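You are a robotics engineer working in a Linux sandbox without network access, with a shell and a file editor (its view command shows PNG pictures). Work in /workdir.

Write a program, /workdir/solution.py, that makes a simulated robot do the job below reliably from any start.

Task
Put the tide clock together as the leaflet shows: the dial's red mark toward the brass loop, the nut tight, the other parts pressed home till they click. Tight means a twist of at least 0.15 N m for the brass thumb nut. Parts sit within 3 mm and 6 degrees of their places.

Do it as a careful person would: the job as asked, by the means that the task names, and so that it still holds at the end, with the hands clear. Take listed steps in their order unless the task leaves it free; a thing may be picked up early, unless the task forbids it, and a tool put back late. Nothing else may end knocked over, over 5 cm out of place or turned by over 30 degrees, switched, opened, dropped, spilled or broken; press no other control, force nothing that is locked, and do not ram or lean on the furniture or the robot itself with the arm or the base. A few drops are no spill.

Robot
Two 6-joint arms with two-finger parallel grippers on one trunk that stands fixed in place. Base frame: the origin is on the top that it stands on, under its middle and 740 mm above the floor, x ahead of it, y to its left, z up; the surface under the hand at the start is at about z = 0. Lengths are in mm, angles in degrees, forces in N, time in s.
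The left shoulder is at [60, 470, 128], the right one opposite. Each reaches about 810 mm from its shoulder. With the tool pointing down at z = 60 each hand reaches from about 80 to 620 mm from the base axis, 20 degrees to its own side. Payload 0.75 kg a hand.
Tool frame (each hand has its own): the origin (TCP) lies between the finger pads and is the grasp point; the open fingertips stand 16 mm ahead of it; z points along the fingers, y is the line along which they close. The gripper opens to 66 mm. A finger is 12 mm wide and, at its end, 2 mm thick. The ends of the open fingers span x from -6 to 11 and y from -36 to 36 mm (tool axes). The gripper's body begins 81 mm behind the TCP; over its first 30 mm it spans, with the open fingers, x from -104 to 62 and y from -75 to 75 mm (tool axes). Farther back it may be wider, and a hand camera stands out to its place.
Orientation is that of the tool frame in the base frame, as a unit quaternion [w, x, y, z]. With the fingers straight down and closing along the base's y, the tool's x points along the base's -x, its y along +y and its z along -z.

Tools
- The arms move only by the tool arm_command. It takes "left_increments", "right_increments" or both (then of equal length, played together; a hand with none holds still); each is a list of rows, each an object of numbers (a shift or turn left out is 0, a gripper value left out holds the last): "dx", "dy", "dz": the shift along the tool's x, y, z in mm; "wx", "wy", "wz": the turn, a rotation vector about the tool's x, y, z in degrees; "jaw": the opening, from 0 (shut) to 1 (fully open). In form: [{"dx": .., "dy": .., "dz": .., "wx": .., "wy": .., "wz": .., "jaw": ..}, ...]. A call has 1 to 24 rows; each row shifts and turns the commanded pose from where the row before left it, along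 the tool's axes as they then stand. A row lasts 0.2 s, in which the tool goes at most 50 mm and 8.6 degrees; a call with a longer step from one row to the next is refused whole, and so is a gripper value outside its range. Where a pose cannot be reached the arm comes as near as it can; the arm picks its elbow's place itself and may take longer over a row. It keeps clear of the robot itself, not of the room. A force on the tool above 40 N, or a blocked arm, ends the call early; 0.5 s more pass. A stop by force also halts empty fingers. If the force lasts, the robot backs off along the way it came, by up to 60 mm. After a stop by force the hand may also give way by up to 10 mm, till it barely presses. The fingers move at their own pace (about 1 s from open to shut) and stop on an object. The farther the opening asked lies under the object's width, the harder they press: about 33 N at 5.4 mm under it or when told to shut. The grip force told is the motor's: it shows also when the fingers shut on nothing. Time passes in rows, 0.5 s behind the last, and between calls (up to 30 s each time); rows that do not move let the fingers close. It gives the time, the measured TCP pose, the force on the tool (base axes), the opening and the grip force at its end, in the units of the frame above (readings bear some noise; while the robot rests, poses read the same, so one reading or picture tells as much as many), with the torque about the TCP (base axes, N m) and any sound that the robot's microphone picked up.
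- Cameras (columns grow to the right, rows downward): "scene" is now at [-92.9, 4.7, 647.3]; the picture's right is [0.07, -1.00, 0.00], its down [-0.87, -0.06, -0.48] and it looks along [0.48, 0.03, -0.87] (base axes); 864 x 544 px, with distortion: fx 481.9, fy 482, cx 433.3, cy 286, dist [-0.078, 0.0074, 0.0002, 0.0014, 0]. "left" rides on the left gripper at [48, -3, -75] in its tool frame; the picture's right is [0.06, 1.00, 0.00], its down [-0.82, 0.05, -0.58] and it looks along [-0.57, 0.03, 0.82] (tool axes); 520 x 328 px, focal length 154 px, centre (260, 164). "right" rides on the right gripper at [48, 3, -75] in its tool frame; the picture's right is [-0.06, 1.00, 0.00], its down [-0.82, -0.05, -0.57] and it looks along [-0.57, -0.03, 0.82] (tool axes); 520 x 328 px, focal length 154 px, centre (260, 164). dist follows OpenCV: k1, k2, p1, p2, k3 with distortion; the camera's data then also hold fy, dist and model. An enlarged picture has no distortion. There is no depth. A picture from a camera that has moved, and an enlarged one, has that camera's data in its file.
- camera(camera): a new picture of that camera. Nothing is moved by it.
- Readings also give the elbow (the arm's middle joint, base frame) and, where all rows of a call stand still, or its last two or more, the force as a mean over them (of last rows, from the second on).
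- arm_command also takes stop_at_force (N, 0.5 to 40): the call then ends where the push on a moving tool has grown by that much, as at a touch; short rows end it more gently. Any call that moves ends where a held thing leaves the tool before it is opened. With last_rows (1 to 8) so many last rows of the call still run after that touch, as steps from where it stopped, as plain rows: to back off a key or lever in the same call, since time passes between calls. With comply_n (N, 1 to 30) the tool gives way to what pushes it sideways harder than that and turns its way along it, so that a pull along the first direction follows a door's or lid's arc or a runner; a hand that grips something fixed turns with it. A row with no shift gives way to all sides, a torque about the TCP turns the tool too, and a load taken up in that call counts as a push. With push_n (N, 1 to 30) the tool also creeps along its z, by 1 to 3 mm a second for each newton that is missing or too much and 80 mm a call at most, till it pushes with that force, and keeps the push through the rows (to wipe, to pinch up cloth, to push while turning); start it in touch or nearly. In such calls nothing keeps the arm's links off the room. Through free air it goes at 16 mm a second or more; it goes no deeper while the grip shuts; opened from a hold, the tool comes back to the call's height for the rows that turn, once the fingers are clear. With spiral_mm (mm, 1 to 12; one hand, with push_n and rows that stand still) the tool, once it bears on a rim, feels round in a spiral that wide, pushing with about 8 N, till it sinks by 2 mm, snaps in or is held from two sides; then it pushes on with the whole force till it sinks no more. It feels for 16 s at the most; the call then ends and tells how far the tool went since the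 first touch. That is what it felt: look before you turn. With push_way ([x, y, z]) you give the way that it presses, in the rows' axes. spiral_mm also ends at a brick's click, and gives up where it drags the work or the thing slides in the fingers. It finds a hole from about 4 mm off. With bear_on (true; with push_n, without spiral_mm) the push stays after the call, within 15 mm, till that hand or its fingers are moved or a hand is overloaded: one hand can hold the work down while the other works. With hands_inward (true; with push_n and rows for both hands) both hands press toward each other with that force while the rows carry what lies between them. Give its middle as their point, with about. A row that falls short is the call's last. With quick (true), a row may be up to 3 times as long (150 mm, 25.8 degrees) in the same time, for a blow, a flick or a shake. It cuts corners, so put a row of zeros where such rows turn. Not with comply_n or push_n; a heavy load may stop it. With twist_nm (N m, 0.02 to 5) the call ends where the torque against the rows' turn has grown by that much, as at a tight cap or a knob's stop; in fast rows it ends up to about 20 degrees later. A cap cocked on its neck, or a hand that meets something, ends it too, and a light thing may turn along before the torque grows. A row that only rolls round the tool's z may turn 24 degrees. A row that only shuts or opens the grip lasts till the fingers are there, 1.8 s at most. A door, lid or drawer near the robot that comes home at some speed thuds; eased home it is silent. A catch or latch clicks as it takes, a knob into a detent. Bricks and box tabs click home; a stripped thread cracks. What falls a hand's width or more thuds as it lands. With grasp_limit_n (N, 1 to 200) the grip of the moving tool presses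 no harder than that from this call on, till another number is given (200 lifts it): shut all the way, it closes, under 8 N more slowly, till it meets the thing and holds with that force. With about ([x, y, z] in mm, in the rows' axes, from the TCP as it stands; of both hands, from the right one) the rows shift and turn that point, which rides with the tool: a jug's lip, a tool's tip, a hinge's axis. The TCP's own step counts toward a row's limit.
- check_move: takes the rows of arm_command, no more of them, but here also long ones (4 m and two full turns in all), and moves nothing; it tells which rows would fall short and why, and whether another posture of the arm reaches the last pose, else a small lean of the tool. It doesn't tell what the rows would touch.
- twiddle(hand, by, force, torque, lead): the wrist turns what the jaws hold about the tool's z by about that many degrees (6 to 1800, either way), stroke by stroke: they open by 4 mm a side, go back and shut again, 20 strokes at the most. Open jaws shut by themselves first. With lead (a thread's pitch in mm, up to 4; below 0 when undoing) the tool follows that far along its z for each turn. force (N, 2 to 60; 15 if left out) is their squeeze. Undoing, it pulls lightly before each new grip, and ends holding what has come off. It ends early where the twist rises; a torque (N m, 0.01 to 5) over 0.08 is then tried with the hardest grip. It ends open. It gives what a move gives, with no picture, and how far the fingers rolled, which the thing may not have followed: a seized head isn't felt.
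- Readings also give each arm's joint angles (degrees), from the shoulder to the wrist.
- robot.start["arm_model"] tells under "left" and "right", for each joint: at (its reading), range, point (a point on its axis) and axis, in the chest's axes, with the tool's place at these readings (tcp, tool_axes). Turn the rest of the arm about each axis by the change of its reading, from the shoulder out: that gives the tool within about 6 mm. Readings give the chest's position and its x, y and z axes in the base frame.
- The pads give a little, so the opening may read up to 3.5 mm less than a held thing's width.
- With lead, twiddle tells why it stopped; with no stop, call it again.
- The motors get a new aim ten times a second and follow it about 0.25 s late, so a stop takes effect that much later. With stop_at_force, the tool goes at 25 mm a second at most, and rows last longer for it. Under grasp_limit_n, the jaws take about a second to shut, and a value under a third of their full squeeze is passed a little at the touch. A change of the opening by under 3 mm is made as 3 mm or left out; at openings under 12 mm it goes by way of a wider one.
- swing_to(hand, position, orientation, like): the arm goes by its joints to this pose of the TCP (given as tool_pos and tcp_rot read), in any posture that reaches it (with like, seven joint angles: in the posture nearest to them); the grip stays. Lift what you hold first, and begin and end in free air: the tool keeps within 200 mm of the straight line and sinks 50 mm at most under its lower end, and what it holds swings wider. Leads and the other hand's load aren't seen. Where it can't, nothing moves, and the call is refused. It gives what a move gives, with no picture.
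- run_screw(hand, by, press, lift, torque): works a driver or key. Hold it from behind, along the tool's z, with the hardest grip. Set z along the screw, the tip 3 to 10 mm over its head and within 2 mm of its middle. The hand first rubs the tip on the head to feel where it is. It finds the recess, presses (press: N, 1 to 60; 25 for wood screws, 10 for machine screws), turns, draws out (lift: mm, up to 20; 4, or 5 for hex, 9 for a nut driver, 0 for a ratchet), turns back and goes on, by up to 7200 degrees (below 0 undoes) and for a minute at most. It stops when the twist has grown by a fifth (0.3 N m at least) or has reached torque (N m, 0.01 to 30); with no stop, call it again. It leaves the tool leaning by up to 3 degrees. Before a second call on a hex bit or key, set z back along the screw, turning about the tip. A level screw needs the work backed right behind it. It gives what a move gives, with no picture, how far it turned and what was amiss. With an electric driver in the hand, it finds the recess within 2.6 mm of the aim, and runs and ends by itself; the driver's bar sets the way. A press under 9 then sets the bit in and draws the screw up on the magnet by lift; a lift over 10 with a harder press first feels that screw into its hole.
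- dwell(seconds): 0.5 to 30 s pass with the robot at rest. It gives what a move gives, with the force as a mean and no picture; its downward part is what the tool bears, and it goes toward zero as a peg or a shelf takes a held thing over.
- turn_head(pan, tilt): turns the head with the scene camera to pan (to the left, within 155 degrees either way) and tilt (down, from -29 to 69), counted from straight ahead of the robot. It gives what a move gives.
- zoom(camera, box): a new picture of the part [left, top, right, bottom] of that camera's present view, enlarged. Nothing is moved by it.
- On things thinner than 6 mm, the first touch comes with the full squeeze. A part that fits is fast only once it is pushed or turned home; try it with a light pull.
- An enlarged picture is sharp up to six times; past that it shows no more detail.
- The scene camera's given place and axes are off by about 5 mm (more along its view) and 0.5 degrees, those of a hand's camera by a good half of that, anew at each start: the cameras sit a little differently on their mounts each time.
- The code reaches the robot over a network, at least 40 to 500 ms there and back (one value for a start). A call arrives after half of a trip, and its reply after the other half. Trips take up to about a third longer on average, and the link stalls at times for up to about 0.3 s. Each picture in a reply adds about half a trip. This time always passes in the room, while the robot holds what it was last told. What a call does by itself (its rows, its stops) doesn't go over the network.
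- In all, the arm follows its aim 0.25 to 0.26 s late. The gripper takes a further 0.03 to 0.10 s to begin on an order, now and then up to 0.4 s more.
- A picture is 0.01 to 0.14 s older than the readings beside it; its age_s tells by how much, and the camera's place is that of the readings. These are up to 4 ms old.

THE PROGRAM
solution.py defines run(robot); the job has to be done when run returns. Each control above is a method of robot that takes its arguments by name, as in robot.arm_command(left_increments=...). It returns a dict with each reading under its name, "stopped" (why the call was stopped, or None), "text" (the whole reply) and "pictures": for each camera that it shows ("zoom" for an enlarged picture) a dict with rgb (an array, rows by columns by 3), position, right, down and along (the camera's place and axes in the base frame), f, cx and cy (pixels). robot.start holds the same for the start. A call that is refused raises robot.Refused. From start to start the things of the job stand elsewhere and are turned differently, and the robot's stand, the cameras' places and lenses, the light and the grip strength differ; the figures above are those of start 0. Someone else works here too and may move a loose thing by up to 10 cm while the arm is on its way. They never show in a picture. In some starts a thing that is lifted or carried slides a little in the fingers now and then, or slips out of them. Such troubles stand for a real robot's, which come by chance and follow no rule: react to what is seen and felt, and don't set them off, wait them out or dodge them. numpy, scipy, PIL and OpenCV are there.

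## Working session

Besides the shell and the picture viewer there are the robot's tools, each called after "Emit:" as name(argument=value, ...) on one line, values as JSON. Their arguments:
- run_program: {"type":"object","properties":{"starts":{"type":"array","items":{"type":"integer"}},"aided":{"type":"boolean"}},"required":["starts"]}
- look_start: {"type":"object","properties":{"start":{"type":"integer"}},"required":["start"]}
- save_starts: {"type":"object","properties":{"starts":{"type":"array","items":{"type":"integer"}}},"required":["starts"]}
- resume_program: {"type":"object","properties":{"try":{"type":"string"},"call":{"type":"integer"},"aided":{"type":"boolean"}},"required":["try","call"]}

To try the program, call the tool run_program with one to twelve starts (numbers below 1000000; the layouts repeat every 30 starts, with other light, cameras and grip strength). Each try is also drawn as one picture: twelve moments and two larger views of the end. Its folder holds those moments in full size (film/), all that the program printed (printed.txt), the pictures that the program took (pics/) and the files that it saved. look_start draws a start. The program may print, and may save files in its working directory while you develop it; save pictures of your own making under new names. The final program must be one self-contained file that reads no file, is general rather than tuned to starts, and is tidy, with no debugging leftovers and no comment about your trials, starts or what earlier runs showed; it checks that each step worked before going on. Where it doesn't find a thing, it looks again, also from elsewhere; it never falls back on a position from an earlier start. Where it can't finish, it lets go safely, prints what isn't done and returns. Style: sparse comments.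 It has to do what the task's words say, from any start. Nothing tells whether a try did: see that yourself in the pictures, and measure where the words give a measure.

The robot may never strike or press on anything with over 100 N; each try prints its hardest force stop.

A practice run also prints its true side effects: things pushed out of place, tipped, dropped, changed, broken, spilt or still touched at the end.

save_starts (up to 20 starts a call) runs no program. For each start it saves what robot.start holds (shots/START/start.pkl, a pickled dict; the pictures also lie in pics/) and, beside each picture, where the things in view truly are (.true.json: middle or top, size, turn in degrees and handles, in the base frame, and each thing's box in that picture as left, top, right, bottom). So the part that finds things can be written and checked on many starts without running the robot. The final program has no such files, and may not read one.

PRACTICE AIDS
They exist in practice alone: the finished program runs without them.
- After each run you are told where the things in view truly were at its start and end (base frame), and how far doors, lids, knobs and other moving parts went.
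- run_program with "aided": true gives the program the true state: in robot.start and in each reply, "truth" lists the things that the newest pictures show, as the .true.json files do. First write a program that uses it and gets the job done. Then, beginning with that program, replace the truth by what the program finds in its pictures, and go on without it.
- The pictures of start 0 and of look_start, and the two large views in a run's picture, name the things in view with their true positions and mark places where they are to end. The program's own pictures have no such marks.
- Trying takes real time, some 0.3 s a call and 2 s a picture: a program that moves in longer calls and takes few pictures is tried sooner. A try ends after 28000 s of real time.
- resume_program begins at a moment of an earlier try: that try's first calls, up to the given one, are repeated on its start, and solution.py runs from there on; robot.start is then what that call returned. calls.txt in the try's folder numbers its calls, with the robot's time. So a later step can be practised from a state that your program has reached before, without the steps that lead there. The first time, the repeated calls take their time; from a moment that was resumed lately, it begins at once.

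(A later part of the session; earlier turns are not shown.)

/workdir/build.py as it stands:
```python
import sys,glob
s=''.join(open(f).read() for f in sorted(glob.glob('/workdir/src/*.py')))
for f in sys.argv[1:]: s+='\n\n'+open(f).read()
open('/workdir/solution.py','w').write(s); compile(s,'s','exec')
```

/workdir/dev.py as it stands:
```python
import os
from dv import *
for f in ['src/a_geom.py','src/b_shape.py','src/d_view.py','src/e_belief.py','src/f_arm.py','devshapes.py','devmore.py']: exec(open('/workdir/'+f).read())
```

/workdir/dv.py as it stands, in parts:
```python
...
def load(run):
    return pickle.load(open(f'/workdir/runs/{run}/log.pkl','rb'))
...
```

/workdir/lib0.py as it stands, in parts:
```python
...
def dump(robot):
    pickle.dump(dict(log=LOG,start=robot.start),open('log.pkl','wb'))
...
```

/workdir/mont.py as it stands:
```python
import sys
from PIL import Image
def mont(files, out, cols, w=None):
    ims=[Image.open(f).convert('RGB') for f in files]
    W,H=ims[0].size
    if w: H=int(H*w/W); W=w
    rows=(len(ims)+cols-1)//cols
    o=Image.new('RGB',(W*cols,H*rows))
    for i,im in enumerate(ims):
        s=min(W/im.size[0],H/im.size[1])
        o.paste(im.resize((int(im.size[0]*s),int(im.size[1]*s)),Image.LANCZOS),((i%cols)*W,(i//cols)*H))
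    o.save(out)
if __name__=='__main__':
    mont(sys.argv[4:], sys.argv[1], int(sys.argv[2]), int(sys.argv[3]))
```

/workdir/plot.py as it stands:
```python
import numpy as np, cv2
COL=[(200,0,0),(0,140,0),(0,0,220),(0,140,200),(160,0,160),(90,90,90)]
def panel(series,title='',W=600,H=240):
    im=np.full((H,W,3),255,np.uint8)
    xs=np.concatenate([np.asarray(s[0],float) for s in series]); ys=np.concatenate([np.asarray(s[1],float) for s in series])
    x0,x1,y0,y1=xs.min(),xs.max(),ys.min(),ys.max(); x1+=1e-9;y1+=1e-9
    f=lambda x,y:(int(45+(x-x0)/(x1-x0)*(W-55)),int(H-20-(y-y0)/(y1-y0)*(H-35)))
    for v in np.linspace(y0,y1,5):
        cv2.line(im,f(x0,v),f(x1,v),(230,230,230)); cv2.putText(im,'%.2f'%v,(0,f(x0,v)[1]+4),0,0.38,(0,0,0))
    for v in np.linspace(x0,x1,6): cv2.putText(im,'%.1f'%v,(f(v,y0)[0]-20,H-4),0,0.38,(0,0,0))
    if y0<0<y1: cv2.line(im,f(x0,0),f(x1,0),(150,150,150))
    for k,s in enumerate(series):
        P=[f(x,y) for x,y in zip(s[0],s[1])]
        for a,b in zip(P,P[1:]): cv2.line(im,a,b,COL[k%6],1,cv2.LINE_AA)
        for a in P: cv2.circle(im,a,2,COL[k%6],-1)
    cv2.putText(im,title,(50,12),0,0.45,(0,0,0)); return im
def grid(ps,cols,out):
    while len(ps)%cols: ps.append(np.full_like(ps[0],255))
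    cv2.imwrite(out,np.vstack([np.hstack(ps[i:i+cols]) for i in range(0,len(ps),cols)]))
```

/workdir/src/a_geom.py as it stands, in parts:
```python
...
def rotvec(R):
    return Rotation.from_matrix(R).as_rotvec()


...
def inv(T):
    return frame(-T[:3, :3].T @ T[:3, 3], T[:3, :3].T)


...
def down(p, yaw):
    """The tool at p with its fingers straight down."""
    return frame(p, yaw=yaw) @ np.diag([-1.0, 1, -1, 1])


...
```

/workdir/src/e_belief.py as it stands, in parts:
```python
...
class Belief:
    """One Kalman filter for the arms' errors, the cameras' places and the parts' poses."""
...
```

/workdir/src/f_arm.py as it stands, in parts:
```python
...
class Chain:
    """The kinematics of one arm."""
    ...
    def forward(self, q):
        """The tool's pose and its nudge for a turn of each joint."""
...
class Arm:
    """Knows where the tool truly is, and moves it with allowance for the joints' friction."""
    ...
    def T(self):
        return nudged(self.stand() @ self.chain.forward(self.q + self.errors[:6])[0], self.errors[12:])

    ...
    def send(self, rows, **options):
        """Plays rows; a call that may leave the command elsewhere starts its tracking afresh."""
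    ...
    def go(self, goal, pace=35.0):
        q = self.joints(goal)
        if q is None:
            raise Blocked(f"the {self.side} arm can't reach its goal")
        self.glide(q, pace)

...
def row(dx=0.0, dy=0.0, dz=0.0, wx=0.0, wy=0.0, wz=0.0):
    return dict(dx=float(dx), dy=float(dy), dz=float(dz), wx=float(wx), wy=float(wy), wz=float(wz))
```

Emit:
run_program(starts=[0], aided=true)

```text
start 0: the program ran to its end; ended at 164 s after 113 calls; force stops 0; side effects: none; picture: runs/013_start0/film.png
truly, at the start (base frame, mm): tide clock case middle [371.0, 64.0, 21.0], turned -87.0 degrees; tide dial middle [378.0, 294.0, 6.0], turned -119.0 degrees; clock cell middle [201.0, 32.0, 7.0], turned 15.0 degrees; clock movement middle [200.0, 293.0, 23.0], turned 37.0 degrees; brass thumb nut middle [216.0, 166.0, 4.0], turned -1.0 degrees; red clock hand middle [118.0, -179.0, 6.0], turned -65.0 degrees; blue clock rim middle [376.0, -156.0, 9.0], turned -80.0 degrees; cell cradle middle [205.0, -65.0, 7.0], turned -90.0 degrees; green hopper middle [405.0, -325.0, 25.0], turned -90.0 degrees; white sleeve middle [310.0, -340.0, 11.0], turned -90.0 degrees; leaflet middle [589.0, 70.0, 133.0], turned -90.0 degrees; grounds tray middle [210.0, -359.0, 19.0], turned -180.0 degrees; cone burr middle [320.0, -420.0, 13.0], turned -90.0 degrees; ring burr middle [410.0, -420.0, 10.0], turned -90.0 degrees
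truly, at the end (base frame, mm): tide clock case middle [374.0, 63.0, 21.0], turned -87.0 degrees; tide dial middle [378.0, 294.0, 6.0], turned -119.0 degrees; clock cell middle [415.0, 62.0, 26.0], turned -72.0 degrees; clock movement middle [136.0, 244.0, 23.0], turned 37.0 degrees; brass thumb nut middle [216.0, 166.0, 4.0], turned -1.0 degrees; red clock hand middle [118.0, -179.0, 6.0], turned -65.0 degrees; blue clock rim middle [376.0, -156.0, 9.0], turned -80.0 degrees; cell cradle middle [205.0, -65.0, 7.0], turned -90.0 degrees; leaflet middle [589.0, 70.0, 133.0], turned -90.0 degrees; grounds tray middle [210.0, -359.0, 19.0], turned -180.0 degrees; white sleeve middle [310.0, -340.0, 11.0], turned -90.0 degrees; cone burr middle [320.0, -420.0, 13.0], turned -90.0 degrees; green hopper middle [405.0, -325.0, 25.0], turned -90.0 degrees; ring burr middle [410.0, -420.0, 10.0], turned -90.0 degrees; table mill box middle [370.0, -540.0, 95.0], turned -90.0 degrees
lt 6 [21.0, 37.0]
open miss [11.1 -7.0 8.2 | -2.8 -2.5 -0.2] F [ 0.9 -1.4  1. ] w 18.6
  look 16 left case sup 0.30 n 277 chi 2 [0.4 -0.2 0.0 | -0.0 -0.1 -0.0] BAD
  look 17 left cell sup 0.35 n 81 chi 11 [-0.3 2.7 -1.4 | -1.4 0.0 2.8] BAD
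  TRUE clock cell [416.0, 62.0, 26.0] yaw -72.0 tilt 20 [11.0, 40.0]
seat [7.7 10.7 8.2 | 2.3 -3.0 -0.2]
  look 18 left movement sup 0.02 n 106 chi 20 [-7.3 13.2 -1.1 | 0.0 -0.0 0.5] BAD
  look 19 left movement sup 0.06 n 100 chi 23 [-0.5 16.3 -0.4 | 0.0 -0.0 0.5] BAD
at grip True [-0.4 -0.4 -2.2 | -0.2 0.0 -0.4] [1.2 0.  1.8]
grip 0.0 24.1 [-1.4 -0.2 -2.1 | -0.2 0.3 -0.7]
  look 20 left movement sup 0.09 n 90 chi 4 [0.0 0.7 -0.7 | -1.7 2.2 0.8] BAD
in hand [-0.7 0.0 -2.2 | -0.4 0.0 -0.7]
  TRUE clock movement [136.0, 244.0, 23.0] yaw 37.0 tilt 0 [0.0, 47.0]
  look 21 left case sup 0.47 n 204 chi 30 [2.2 -0.4 0.8 | 0.0 -0.2 -0.1] BAD
  look 22 left movement sup 0.11 n 90 chi 22 [1.0 -3.8 1.9 | -0.7 3.2 -0.4] BAD
  look 23 left case sup 0.31 n 159 chi 4 [0.4 -0.6 0.2 | -0.0 -0.1 -0.1] BAD
  look 24 left movement sup 0.15 n 89 chi 7 [-1.2 -1.6 0.5 | -0.0 -3.2 0.0] BAD
False
hover miss [-1.3 1.7 10.0 | 0.7 0.2 -0.1] F [-2.1  2.3 -0.1] w 0.0
h7 miss [-0.3 0.3 9.9 | 0.4 -0.1 -0.1] F [-0.7  1.3  1. ] w 0.0
h4 miss [0.2 -0.1 6.7 | 0.4 -0.1 -0.1] F [-0.7  0.8  0.9] w 0.0
h1 miss [0.9 -1.1 4.2 | 0.2 -0.2 -0.2] F [0.5 1.6 1.7] w 0.0
h-2 miss [1.4 -2.2 1.6 | 0.1 -0.3 -0.2] F [ 0.2 -0.5  1.2] w 0.0
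h-5 miss [1.3 -2.2 -0.8 | -0.1 -0.3 -0.1] F [ 1.1 -0.6  1.1] w 0.0
h-8 miss [1.6 -2.4 -3.6 | -0.1 -0.3 -0.1] F [ 0.5 -0.6  1. ] w 0.0
h-11 miss [1.4 -2.1 -4.2 | 0.0 -0.4 -0.1] F [ 0.6 -0.5  9.8] w 0.0
  look 25 left movement sup 0.07 n 80 chi 27 [-2.8 3.8 -0.9 | 0.6 -2.7 -0.0] BAD
  TRUE clock movement [136.0, 244.0, 23.0] yaw 37.0 tilt 0 [0.0, 47.0]
  >> 107 arm_command the left tool went since the first touch: [0.0, 0.0, 0.1]
push miss [1.6 -2.3 -4.1 | -0.6 -0.9 -0.5] F [ 1.4 -3.3 11.7] w 0.0
after miss [1.5 -2.3 -4.1 | -0.6 -0.9 -0.7] F [ 2.6 -2.6 10. ] w 0.0
  look 26 left movement sup 0.09 n 81 chi 5 [-1.1 0.6 -0.6 | -0.9 -3.0 -0.5] BAD
  TRUE clock movement [136.0, 244.0, 23.0] yaw 37.0 tilt 0 [0.0, 47.0]
open miss [3.4 -2.1 -3.6 | -0.9 -0.9 -0.3] F [ 0.6 -0.5  0.7] w 66.0
  look 27 left case sup 0.94 n 245 chi 37 [2.6 -0.4 -0.4 | -0.0 -0.2 -0.1] 
  look 28 left movement sup 0.22 n 94 chi 28 [-3.1 3.6 -2.1 | 0.7 -0.4 0.2] BAD
  TRUE clock movement [136.0, 244.0, 23.0] yaw 37.0 tilt 0 [0.0, 47.0]
seat [2.3 3.3 -3.6 | -0.1 -1.5 89.7]
```

```bash
cd /workdir; head -52 runs/013_start0/printed.txt; python3 mont.py v/a.png 4 440 runs/013_start0/L0{07,08,09,10,11,12,13,14,15,16,17,21}.jpg
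```

```text
fingers True [ 45.42  -3.36 -72.8 ]
fingers True [ 49.88   4.55 -76.41]
  look 1 scene case sup 0.96 n 398 chi 4 [4.7 -8.4 -6.3 | -0.6 -0.4 0.1] 
  look 2 scene dial sup 1.00 n 226 chi 0 [1.0 0.3 -0.1 | -0.0 -0.0 0.1] 
  look 3 scene rim sup 0.98 n 180 chi 0 [-0.4 -0.4 0.1 | -0.0 -0.0 -0.0] 
  look 4 left case sup 0.94 n 370 chi 2 [5.7 3.7 -0.2 | 1.7 -1.8 0.9] 
  look 5 left case sup 0.95 n 359 chi 1 [-0.6 -0.6 0.2 | -0.2 0.2 0.1] 
  look 6 left case sup 0.91 n 320 chi 0 [-0.0 0.1 0.0 | 0.1 -0.1 -0.0] 
[-0.46 -0.04  0.05  2.21 -0.4  -1.76]
  look 7 left cell sup 0.93 n 82 chi 1 [-0.5 -0.3 0.1 | -0.0 0.1 -0.4] 
  look 8 left cell sup 0.94 n 82 chi 2 [-0.2 -0.1 -0.0 | -0.0 -0.0 0.1] 
at grip True [-0.2 0.6 -0.4 | -0.1 0.7 0.3] [0.4 2.5 9.8]
grip 12.6 33.1 [-3.5 -1.3 -1.2 | -0.4 0.7 -0.1]
  look 9 left cell sup 0.97 n 62 chi 3 [-0.5 -0.1 0.3 | -0.3 0.9 0.2] 
in hand [-3.4 0.1 -1.5 | -0.2 0.2 -0.2]
  TRUE clock cell [198.0, 32.0, 28.0] yaw 15.0 tilt 1 [21.0, 35.0]
  look 10 left case sup 0.92 n 207 chi 1 [0.1 -0.2 -0.0 | -0.1 -0.1 -0.1] 
  look 11 left cell sup 0.37 n 63 chi 14 [-0.0 0.2 -0.4 | 0.0 -0.2 -0.1] BAD
  look 12 left case sup 0.90 n 146 chi 39 [0.1 -0.6 1.8 | 0.0 0.1 0.0] 
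  look 13 left cell sup 0.45 n 64 chi 10 [0.0 0.2 -0.2 | 0.1 -0.3 -0.1] BAD
False
hover miss [0.5 0.8 14.9 | -0.1 -0.0 0.0] F [ 1.  -0.3 -0.9] w 12.6
h11 miss [1.1 0.0 15.5 | -0.4 -0.3 0.0] F [ 1.7 -2.1 -0.2] w 12.6
h8 miss [1.8 -0.9 15.4 | -0.6 -0.5 0.0] F [ 0.6 -1.6  0.5] w 12.6
h5 miss [2.9 -1.9 15.6 | -1.1 -0.7 -0.1] F [ 0.8 -1.8  0.7] w 12.6
h2 miss [4.3 -2.3 15.0 | -1.1 -1.0 0.1] F [ 0.  -0.7  1.1] w 12.6
h-1 miss [4.2 -2.1 13.3 | -1.3 -1.0 -0.1] F [ 0.8 -1.6  1.5] w 12.6
h-4 miss [5.1 -2.1 13.1 | -1.4 -1.1 0.1] F [-2.7  1.1  4.4] w 12.6
h-7 miss [5.7 -2.4 11.7 | -1.5 -1.1 0.1] F [-2.2  2.2  4.5] w 12.6
h-10 miss [6.4 -2.9 10.7 | -1.7 -1.2 0.0] F [-1.5  0.4  8.3] w 12.6
h-13 miss [6.4 -2.9 10.7 | -1.7 -1.2 0.0] F [-3.2  2.3 12.5] w 12.6
  look 14 left cell sup 0.66 n 62 chi 12 [-0.0 0.0 -0.7 | -0.3 -0.4 -0.2] 
  TRUE clock cell [413.0, 63.0, 30.0] yaw -87.0 tilt 4 [21.0, 38.0]
push miss [11.8 -5.5 7.9 | -2.7 -2.5 -0.1] F [-5.9  4.3 19.6] w 12.6
after miss [12.0 -5.6 7.8 | -2.9 -2.5 -0.1] F [-5.3  4.5 19.5] w 12.6
  look 15 left cell sup 0.78 n 63 chi 3 [0.0 0.0 0.3 | 0.2 0.0 0.1] 
  TRUE clock cell [418.0, 60.0, 29.0] yaw -86.0 tilt 6 [21.0, 37.0]
open miss [11.1 -7.0 8.2 | -2.8 -2.5 -0.2] F [ 0.9 -1.4  1. ] w 18.6
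  look 16 left case sup 0.30 n 277 chi 2 [0.4 -0.2 0.0 | -0.0 -0.1 -0.0] BAD
  look 17 left cell sup 0.35 n 81 chi 11 [-0.3 2.7 -1.4 | -1.4 0.0 2.8] BAD
  TRUE clock cell [416.0, 62.0, 26.0] yaw -72.0 tilt 20 [11.0, 40.0]
seat [7.7 10.7 8.2 | 2.3 -3.0 -0.2]
  look 18 left movement sup 0.02 n 106 chi 20 [-7.3 13.2 -1.1 | 0.0 -0.0 0.5] BAD
  look 19 left movement sup 0.06 n 100 chi 23 [-0.5 16.3 -0.4 | 0.0 -0.0 0.5] BAD
at grip True [-0.4 -0.4 -2.2 | -0.2 0.0 -0.4] [1.2 0.  1.8]
grip 0.0 24.1 [-1.4 -0.2 -2.1 | -0.2 0.3 -0.7]
  look 20 left movement sup 0.09 n 90 chi 4 [0.0 0.7 -0.7 | -1.7 2.2 0.8] BAD
in hand [-0.7 0.0 -2.2 | -0.4 0.0 -0.7]
  TRUE clock movement [136.0, 244.0, 23.0] yaw 37.0 tilt 0 [0.0, 47.0]
  look 21 left case sup 0.47 n 204 chi 30 [2.2 -0.4 0.8 | 0.0 -0.2 -0.1] BAD
  look 22 left movement sup 0.11 n 90 chi 22 [1.0 -3.8 1.9 | -0.7 3.2 -0.4] BAD
  look 23 left case sup 0.31 n 159 chi 4 [0.4 -0.6 0.2 | -0.0 -0.1 -0.1] BAD
```

View /workdir/v/a.png

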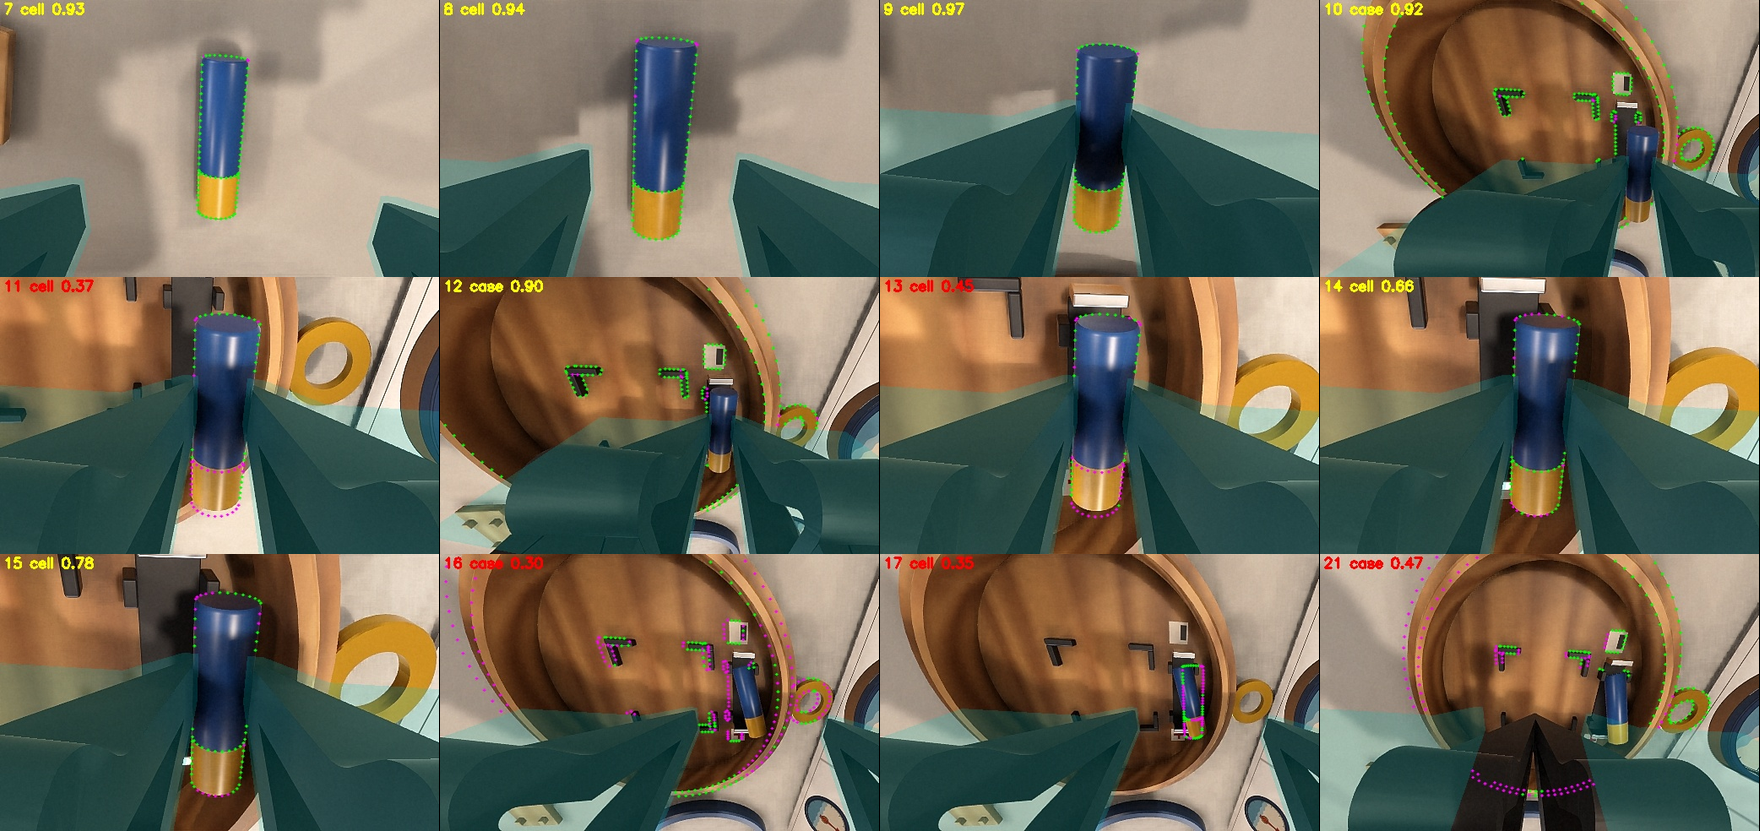

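```bash
cd /workdir; cat > e6.py <<'E'
def run(robot):
    import pickle
    B=Belief(); L=Arm(robot,B,'left'); R=Arm(robot,B,'right')
    R.go(down((200,-300,280),0))
    L.go(down((356,63,140),-20)); L.go(down((356,63,110),-20)); log=[]
    def step(tag,d,n=1,still=0):
        A=L.chain.forward(L.aim)[0]; L.aim=L.aim+np.radians(d); T=inv(A)@L.chain.forward(L.aim)[0]
        r=L.send([row(*T[:3,3]/n,*np.degrees(rotvec(T[:3,:3]))/n)]*n+[row()]*still)
        log.append((tag,np.degrees(L.aim),np.degrees(L.q),{k:v for k,v in r.items() if k.startswith('left') or k=='time_s'}))
    for n in (1,5,20):
      for j,s in ((1,.25),(4,.15),(2,.25),(0,.12)):
        for k in [1]*9+[-1]*13+[1]*4: step((n,j),np.eye(6)[j]*s*k,n)
    pickle.dump(log,open('log.pkl','wb'))
E
python3 build.py e6.py
```

```text
(no output)
```

Emit:
run_program(starts=[0])

```text
start 0: the program ran to its end; ended at 772 s after 315 calls; force stops 0; side effects: none; picture: runs/014_start0/film.png
truly, at the start (base frame, mm): tide clock case middle [371.0, 64.0, 21.0], turned -87.0 degrees; tide dial middle [378.0, 294.0, 6.0], turned -119.0 degrees; clock cell middle [201.0, 32.0, 7.0], turned 15.0 degrees; clock movement middle [200.0, 293.0, 23.0], turned 37.0 degrees; brass thumb nut middle [216.0, 166.0, 4.0], turned -1.0 degrees; red clock hand middle [118.0, -179.0, 6.0], turned -65.0 degrees; blue clock rim middle [376.0, -156.0, 9.0], turned -80.0 degrees; cell cradle middle [205.0, -65.0, 7.0], turned -90.0 degrees; green hopper middle [405.0, -325.0, 25.0], turned -90.0 degrees; white sleeve middle [310.0, -340.0, 11.0], turned -90.0 degrees; leaflet middle [589.0, 70.0, 133.0], turned -90.0 degrees; grounds tray middle [210.0, -359.0, 19.0], turned -180.0 degrees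; cone burr middle [320.0, -420.0, 13.0], turned -90.0 degrees; ring burr middle [410.0, -420.0, 10.0], turned -90.0 degrees
truly, at the end (base frame, mm): tide clock case middle [371.0, 64.0, 21.0], turned -87.0 degrees; tide dial middle [378.0, 294.0, 6.0], turned -119.0 degrees; clock cell middle [201.0, 32.0, 7.0], turned 15.0 degrees; clock movement middle [200.0, 293.0, 23.0], turned 37.0 degrees; brass thumb nut middle [216.0, 166.0, 4.0], turned -1.0 degrees; red clock hand middle [118.0, -179.0, 6.0], turned -65.0 degrees; blue clock rim middle [376.0, -156.0, 9.0], turned -80.0 degrees; cell cradle middle [205.0, -65.0, 7.0], turned -90.0 degrees; leaflet middle [589.0, 70.0, 133.0], turned -90.0 degrees; grounds tray middle [210.0, -359.0, 19.0], turned -180.0 degrees; white sleeve middle [310.0, -340.0, 11.0], turned -90.0 degrees; cone burr middle [320.0, -420.0, 13.0], turned -90.0 degrees; green hopper middle [405.0, -325.0, 25.0], turned -90.0 degrees; ring burr middle [410.0, -420.0, 10.0], turned -90.0 degrees; table mill box middle [370.0, -540.0, 95.0], turned -90.0 degrees
```

```bash
cd /workdir; cat > x.py <<'E'
import pickle,numpy as np
from plot import *
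L=pickle.load(open('runs/014_start0/log.pkl','rb'))
A=np.array([l[1] for l in L]);Q=np.array([l[2] for l in L]); n=np.arange(len(L))
grid([panel([(n,A[:,j]-A[0,j]),(n,Q[:,j]-A[0,j])],'j%d'%j,1900,190) for j in range(6)],1,'v/a.png')
E
python3 x.py
```

```text
(no output)
```

View /workdir/v/a.png

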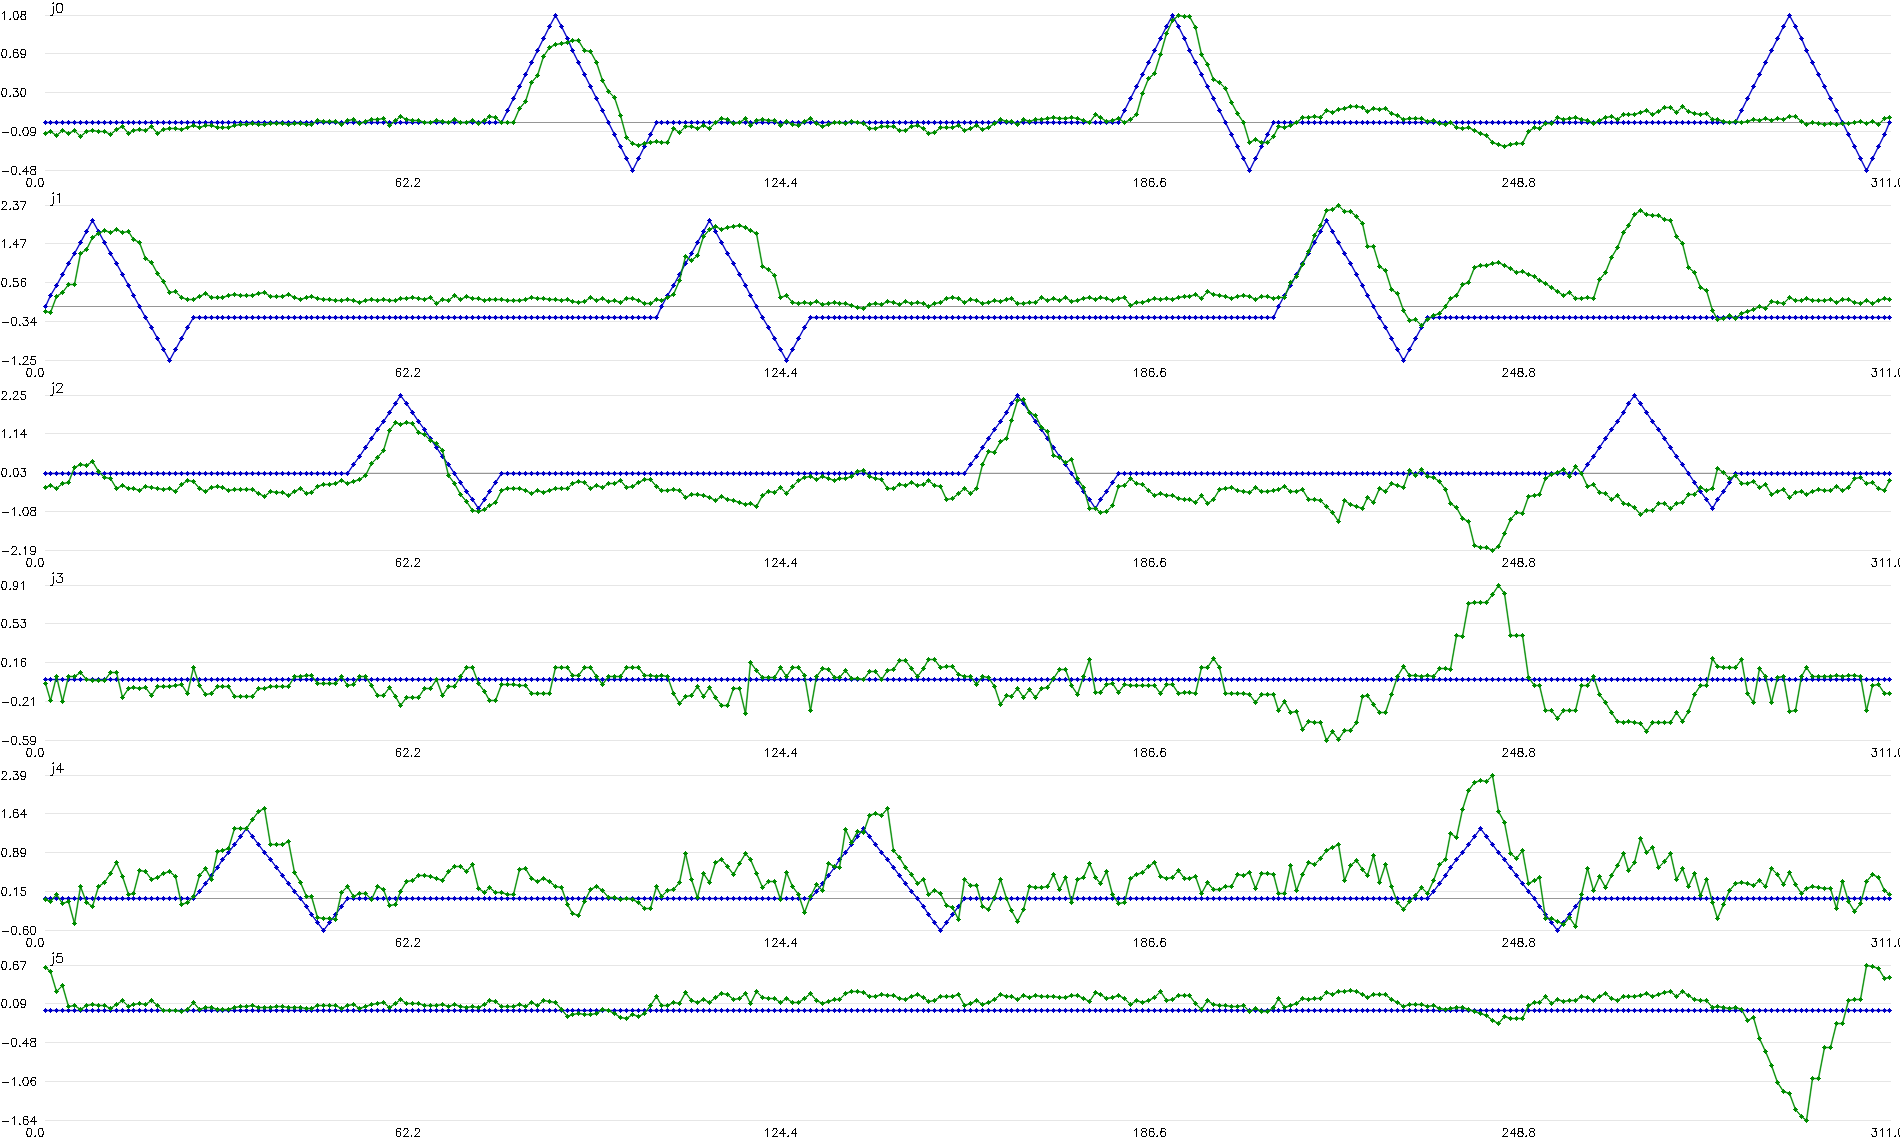

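```bash
cd /workdir; cat > x.py <<'E'
from dev import *
L=pickle.load(open('runs/014_start0/log.pkl','rb'))
Q=np.array([l[2] for l in L]); P=np.array([l[3]['left_tool_pos'] for l in L]); Jr=np.array([np.array(l[3]['left_joint angles'])[Chain.JOINTS] for l in L])
r=np.hypot(P[:,0]-60,P[:,1]-470); az=np.arctan2(P[:,1]-470,P[:,0]-60)*r.mean()
for n in (1,5,20):
  for j in (1,4,2,0):
    k=[i for i,l in enumerate(L) if l[0]==(n,j)]
    print(n,j,'sd of step r,t,z',np.std(np.diff(np.c_[r,az,P[:,2]][k],axis=0),0),'joints',np.std(np.diff(Jr[k],axis=0),0))
k=[i for i,l in enumerate(L) if l[0] in((1,0),(5,0))]
print(np.c_[r[k]-r[k].mean(),P[k,2],Jr[k]][:52])
E
python3 x.py
```

```text
1 1 sd of step r,t,z [0.9  0.35 2.01] joints [0.02 0.21 0.12 0.08 0.27 0.06]
1 4 sd of step r,t,z [0.88 0.11 0.15] joints [0.   0.02 0.04 0.03 0.25 0.  ]
1 2 sd of step r,t,z [1.08 0.28 1.39] joints [0.   0.03 0.27 0.08 0.19 0.  ]
1 0 sd of step r,t,z [0.55 0.9  0.12] joints [0.11 0.03 0.03 0.05 0.18 0.03]
5 1 sd of step r,t,z [0.86 0.4  1.84] joints [0.03 0.24 0.1  0.1  0.26 0.02]
5 4 sd of step r,t,z [1.25 0.15 0.33] joints [0.   0.04 0.07 0.04 0.32 0.  ]
5 2 sd of step r,t,z [1.3  0.24 1.68] joints [0.02 0.   0.35 0.08 0.27 0.  ]
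5 0 sd of step r,t,z [0.62 1.04 0.29] joints [0.14 0.02 0.07 0.09 0.18 0.05]
20 1 sd of step r,t,z [0.96 0.27 1.81] joints [0.04 0.25 0.19 0.11 0.27 0.04]
20 4 sd of step r,t,z [0.8  0.45 0.73] joints [0.04 0.12 0.26 0.18 0.35 0.05]
20 2 sd of step r,t,z [0.81 0.25 1.78] joints [0.04 0.25 0.13 0.07 0.25 0.02]
20 0 sd of step r,t,z [0.59 0.59 0.35] joints [0.05 0.03 0.1  0.17 0.19 0.24]
[[  0.46 102.4   54.1   31.4   68.3    0.    80.4   33.6 ]
 [  0.46 102.4   54.1   31.4   68.3    0.    80.4   33.6 ]
 [ -1.22 102.3   54.3   31.4   68.3    0.    81.    33.6 ]
 [ -1.11 102.4   54.4   31.4   68.3    0.    80.9   33.6 ]
 [ -0.02 102.4   54.5   31.5   68.3   -0.1   80.7   33.6 ]
 [ -0.2  102.3   54.6   31.5   68.3   -0.1   80.7   33.6 ]
 [ -0.14 102.5   54.8   31.5   68.3   -0.1   80.7   33.6 ]
 [ -0.21 102.3   54.9   31.4   68.3   -0.1   80.7   33.6 ]
 [ -0.02 102.2   54.9   31.4   68.3    0.1   80.6   33.6 ]
 [ -0.08 102.2   54.9   31.4   68.3    0.2   80.6   33.5 ]
 [  1.09 102.1   54.9   31.4   68.4    0.1   80.2   33.5 ]
 [  1.14 101.8   54.9   31.4   68.4    0.1   80.1   33.5 ]
 [  1.01 101.7   54.9   31.4   68.5    0.1   80.1   33.5 ]
 [  0.24 101.7   54.9   31.4   68.5    0.1   80.4   33.5 ]
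 [  0.16 101.7   54.9   31.4   68.5    0.1   80.4   33.5 ]
 [ -0.42 101.8   54.7   31.4   68.5    0.1   80.6   33.5 ]
 [  0.06 101.7   54.5   31.4   68.5    0.1   80.5   33.5 ]
 [  0.02 101.7   54.5   31.4   68.5    0.1   80.4   33.5 ]
 [  0.07 101.6   54.4   31.4   68.5    0.1   80.4   33.5 ]
 [ -0.19 101.6   54.2   31.4   68.5    0.1   80.4   33.5 ]
 [  0.54 101.8   54.    31.4   68.5    0.1   80.3   33.5 ]
 [  0.54 101.7   54.    31.4   68.5    0.1   80.3   33.5 ]
 [  0.29 101.6   53.9   31.4   68.5    0.1   80.3   33.5 ]
 [  0.35 101.6   53.9   31.4   68.5    0.1   80.3   33.5 ]
 [  0.29 101.6   53.9   31.4   68.5    0.1   80.3   33.6 ]
 [ -0.35 101.8   53.9   31.4   68.5    0.1   80.6   33.7 ]
 [  0.6  101.3   54.2   31.4   68.6    0.    80.1   33.7 ]
 [ -1.8  101.8   54.2   31.4   68.5    0.    80.9   33.7 ]
 [ -1.51 102.    54.2   31.4   68.4    0.    80.9   33.6 ]
 [ -1.43 102.2   54.4   31.4   68.3    0.    81.    33.6 ]
 [ -1.2  102.7   54.6   31.4   68.3    0.    81.    33.6 ]
 [ -0.91 102.9   54.6   31.5   68.2    0.    81.    33.7 ]
 [ -0.17 102.8   54.8   31.5   68.2    0.    80.8   33.7 ]
 [  0.19 103.    55.1   31.5   68.2    0.    80.8   33.7 ]
 [  0.2  103.1   55.2   31.5   68.1    0.    80.8   33.7 ]
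 [  0.14 103.2   55.2   31.5   68.1    0.    80.8   33.7 ]
 [  0.78 103.2   55.2   31.5   68.1    0.    80.7   33.7 ]
 [  0.78 103.2   55.2   31.5   68.1    0.    80.7   33.7 ]
 [  0.96 103.2   55.1   31.5   68.1   -0.1   80.7   33.6 ]
 [  1.33 103.1   54.8   31.5   68.1    0.2   80.5   33.6 ]
 [  1.47 102.8   54.7   31.5   68.1    0.2   80.5   33.6 ]
 [  1.44 102.7   54.6   31.5   68.1    0.2   80.5   33.6 ]
 [  0.27 101.6   54.5   31.5   68.3    0.2   80.5   33.5 ]
 [ -0.11 101.6   54.5   31.5   68.4   -0.1   80.6   33.6 ]
 [ -0.23 101.7   54.3   31.5   68.4   -0.1   80.6   33.6 ]
 [ -0.61 101.9   54.2   31.5   68.4   -0.1   80.7   33.6 ]
 [ -0.53 101.8   54.2   31.5   68.3   -0.1   80.7   33.6 ]
 [ -0.51 102.1   53.9   31.5   68.4   -0.1   80.7   33.5 ]
 [ -0.01 102.    53.9   31.5   68.4   -0.1   80.6   33.5 ]
 [ -0.59 102.    53.9   31.5   68.4   -0.1   80.7   33.5 ]
 [ -0.59 102.    53.9   31.5   68.4   -0.1   80.7   33.5 ]
 [ -0.73 102.1   54.    31.5   68.3   -0.1   80.8   33.5 ]]
```

```bash
cd /workdir; cat > x.py <<'E'
from dev import *
from plot import *
L=pickle.load(open('runs/014_start0/log.pkl','rb'))[:208]; st=pickle.load(open('shots/0/start.pkl','rb')); ch=Chain(st,'left')
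A=np.array([l[1] for l in L]);Q=np.array([l[2] for l in L]); n=np.arange(len(L))
T=np.array([ch.forward(np.radians(l[2]))[1].T@np.r_[np.array(l[3]['left_force'])*1e-3,l[3]['left_ft_torque']] for l in L])
grid([panel([(n,A[:,j]-Q[:,j]),(n,-T[:,j]*[1,1,1,5,5,5][j])],'j%d lag blue, torque green'%j,1900,190) for j in range(6)],1,'v/a.png')
E
python3 x.py
```

```text
(no output)
```

View /workdir/v/a.png

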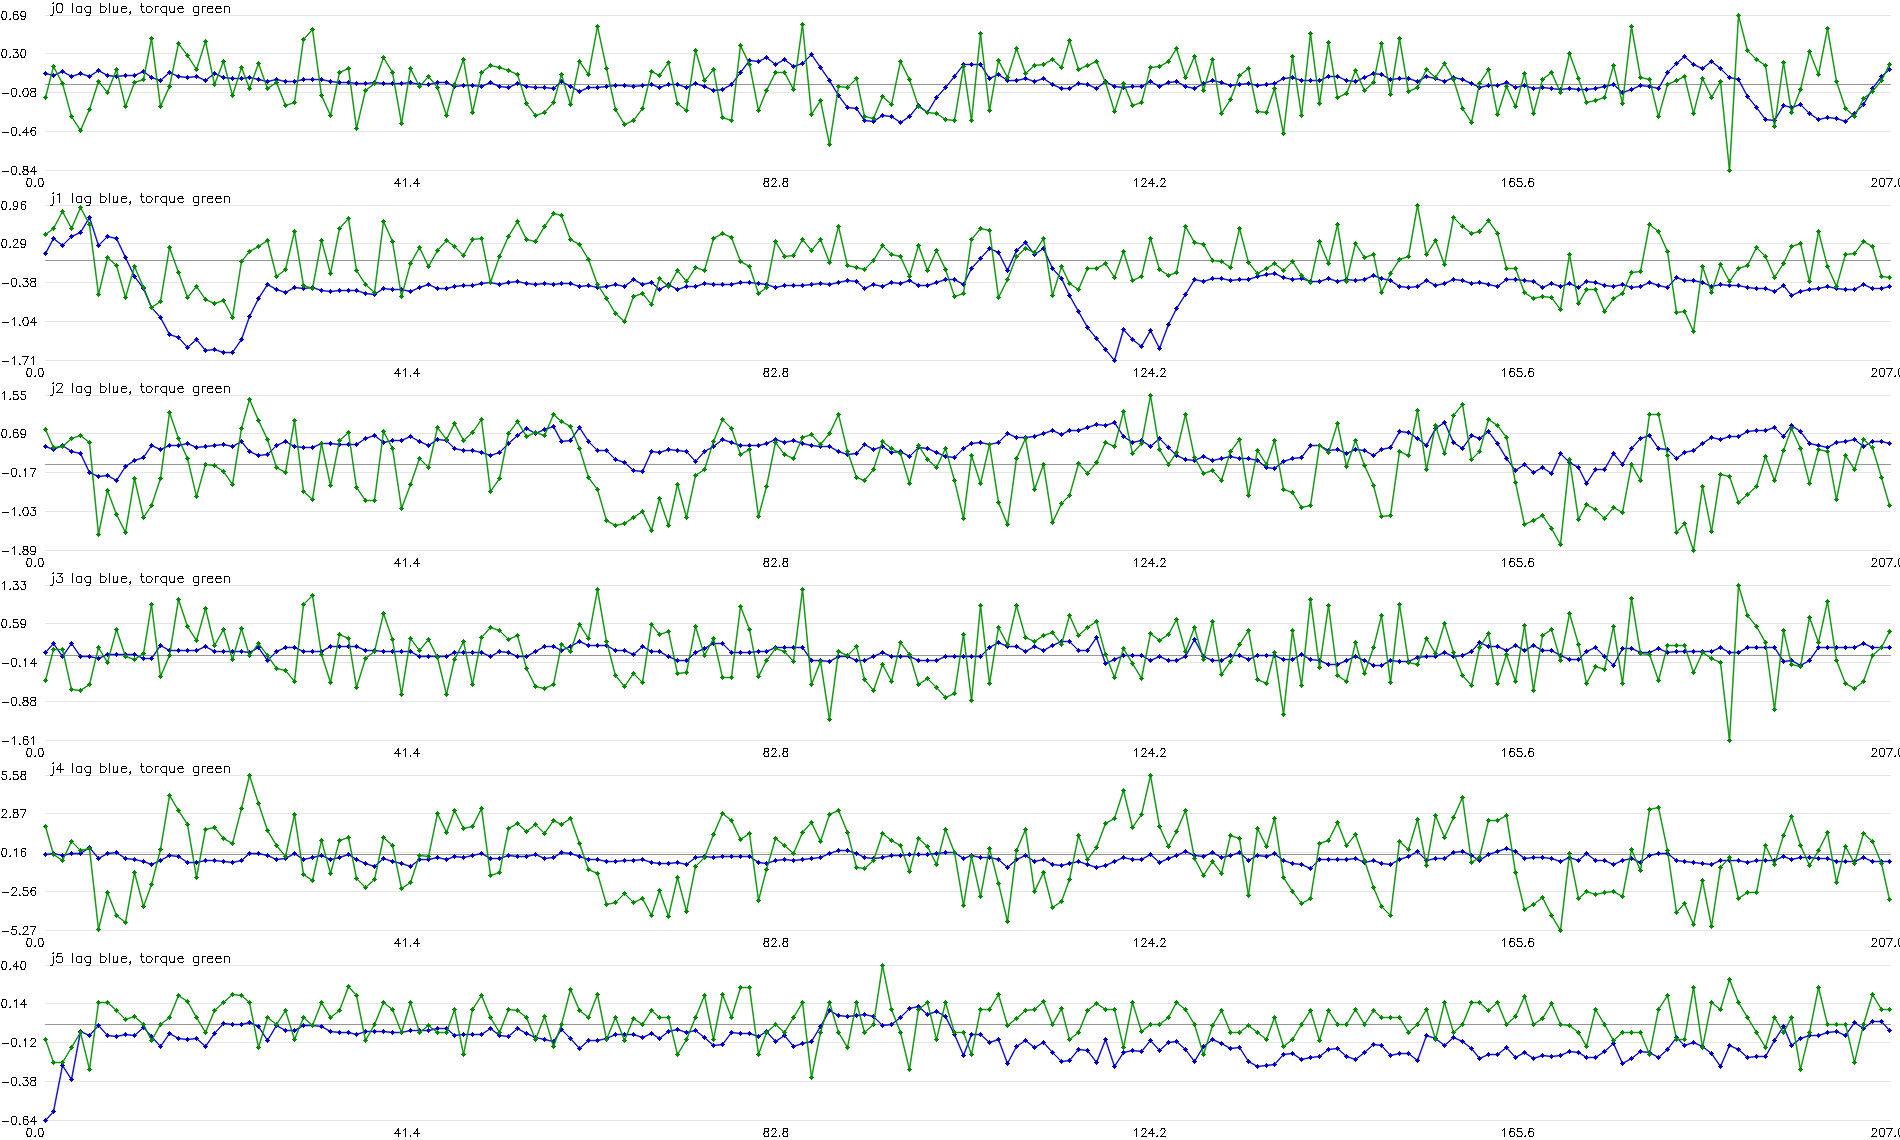

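```bash
cd /workdir
cat > x.py <<'E'
from dev import *
L=pickle.load(open('runs/014_start0/log.pkl','rb'))[:104]
L2=pickle.load(open('runs/012_start0/log.pkl','rb'))[0]; L3=pickle.load(open('runs/011_start0/log.pkl','rb'))
rng=np.random.default_rng(0)
# likelihood of next reading under: k samples of aim+c+noise through a dead band b, then noise kept or dropped
for j in range(6):
    data=[]
    for S,raw in ((L,1),(L2,1),(L3,0)):
        A=np.array([l[1] for l in S]); Q=np.array([np.array(l[3]['left_joint angles'])[Chain.JOINTS] if raw else l[2] for l in S])
        mv=np.abs(np.diff(A,axis=0)).max(1)>.05; data.append((A[1:,j][mv],Q[:-1,j][mv],Q[1:,j][mv]))
    res=[]
    for mode,k in (('keep',1),('keep',3),('drop',3)):
      N=rng.normal(size=(k,200,1)); best=(1e9,)
      for b in (.1,.2,.3,.4,.5,.6,.75,.9,1.1):
        for sg in (.03,.06,.1,.15,.2,.3,.4):
            tot=0;cs=[]
            for a,q0,q1 in data:
                ll=[]
                C=np.median(q1-a)+np.array([-.2,-.1,0,.1,.2])
                for c in C:
                    q=np.tile(q0,(200,1))
                    for n in N: q=np.clip(q,a+c+n*sg-b,a+c+n*sg+b)
                    if mode=='drop': q=np.clip(q,a+c-b,a+c+b)
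                    ll.append(-np.log(np.exp(-.5*((q-q1)/.06)**2).mean(0)+1e-3).sum())
                tot+=min(ll)
            best=min(best,(round(tot,1),b,sg))
      res.append((mode,k,best))
    print(j,res)
E
python3 x.py
```

```text
0 [('keep', 1, (np.float64(44.8), 0.3, 0.03)), ('keep', 3, (np.float64(48.2), 0.3, 0.03)), ('drop', 3, (np.float64(47.6), 0.4, 0.1))]
1 [('keep', 1, (np.float64(115.8), 0.9, 0.2)), ('keep', 3, (np.float64(119.8), 1.1, 0.2)), ('drop', 3, (np.float64(118.4), 1.1, 0.3))]
2 [('keep', 1, (np.float64(296.3), 0.5, 0.3)), ('keep', 3, (np.float64(300.6), 0.75, 0.3)), ('drop', 3, (np.float64(305.1), 0.75, 0.4))]
3 [('keep', 1, (np.float64(253.9), 0.3, 0.2)), ('keep', 3, (np.float64(254.6), 0.4, 0.2)), ('drop', 3, (np.float64(252.9), 0.4, 0.2))]
4 [('keep', 1, (np.float64(547.3), 0.3, 0.3)), ('keep', 3, (np.float64(545.5), 0.5, 0.3)), ('drop', 3, (np.float64(544.4), 0.6, 0.4))]
5 [('keep', 1, (np.float64(136.6), 0.5, 0.2)), ('keep', 3, (np.float64(136.5), 0.75, 0.3)), ('drop', 3, (np.float64(139.1), 0.6, 0.2))]
```

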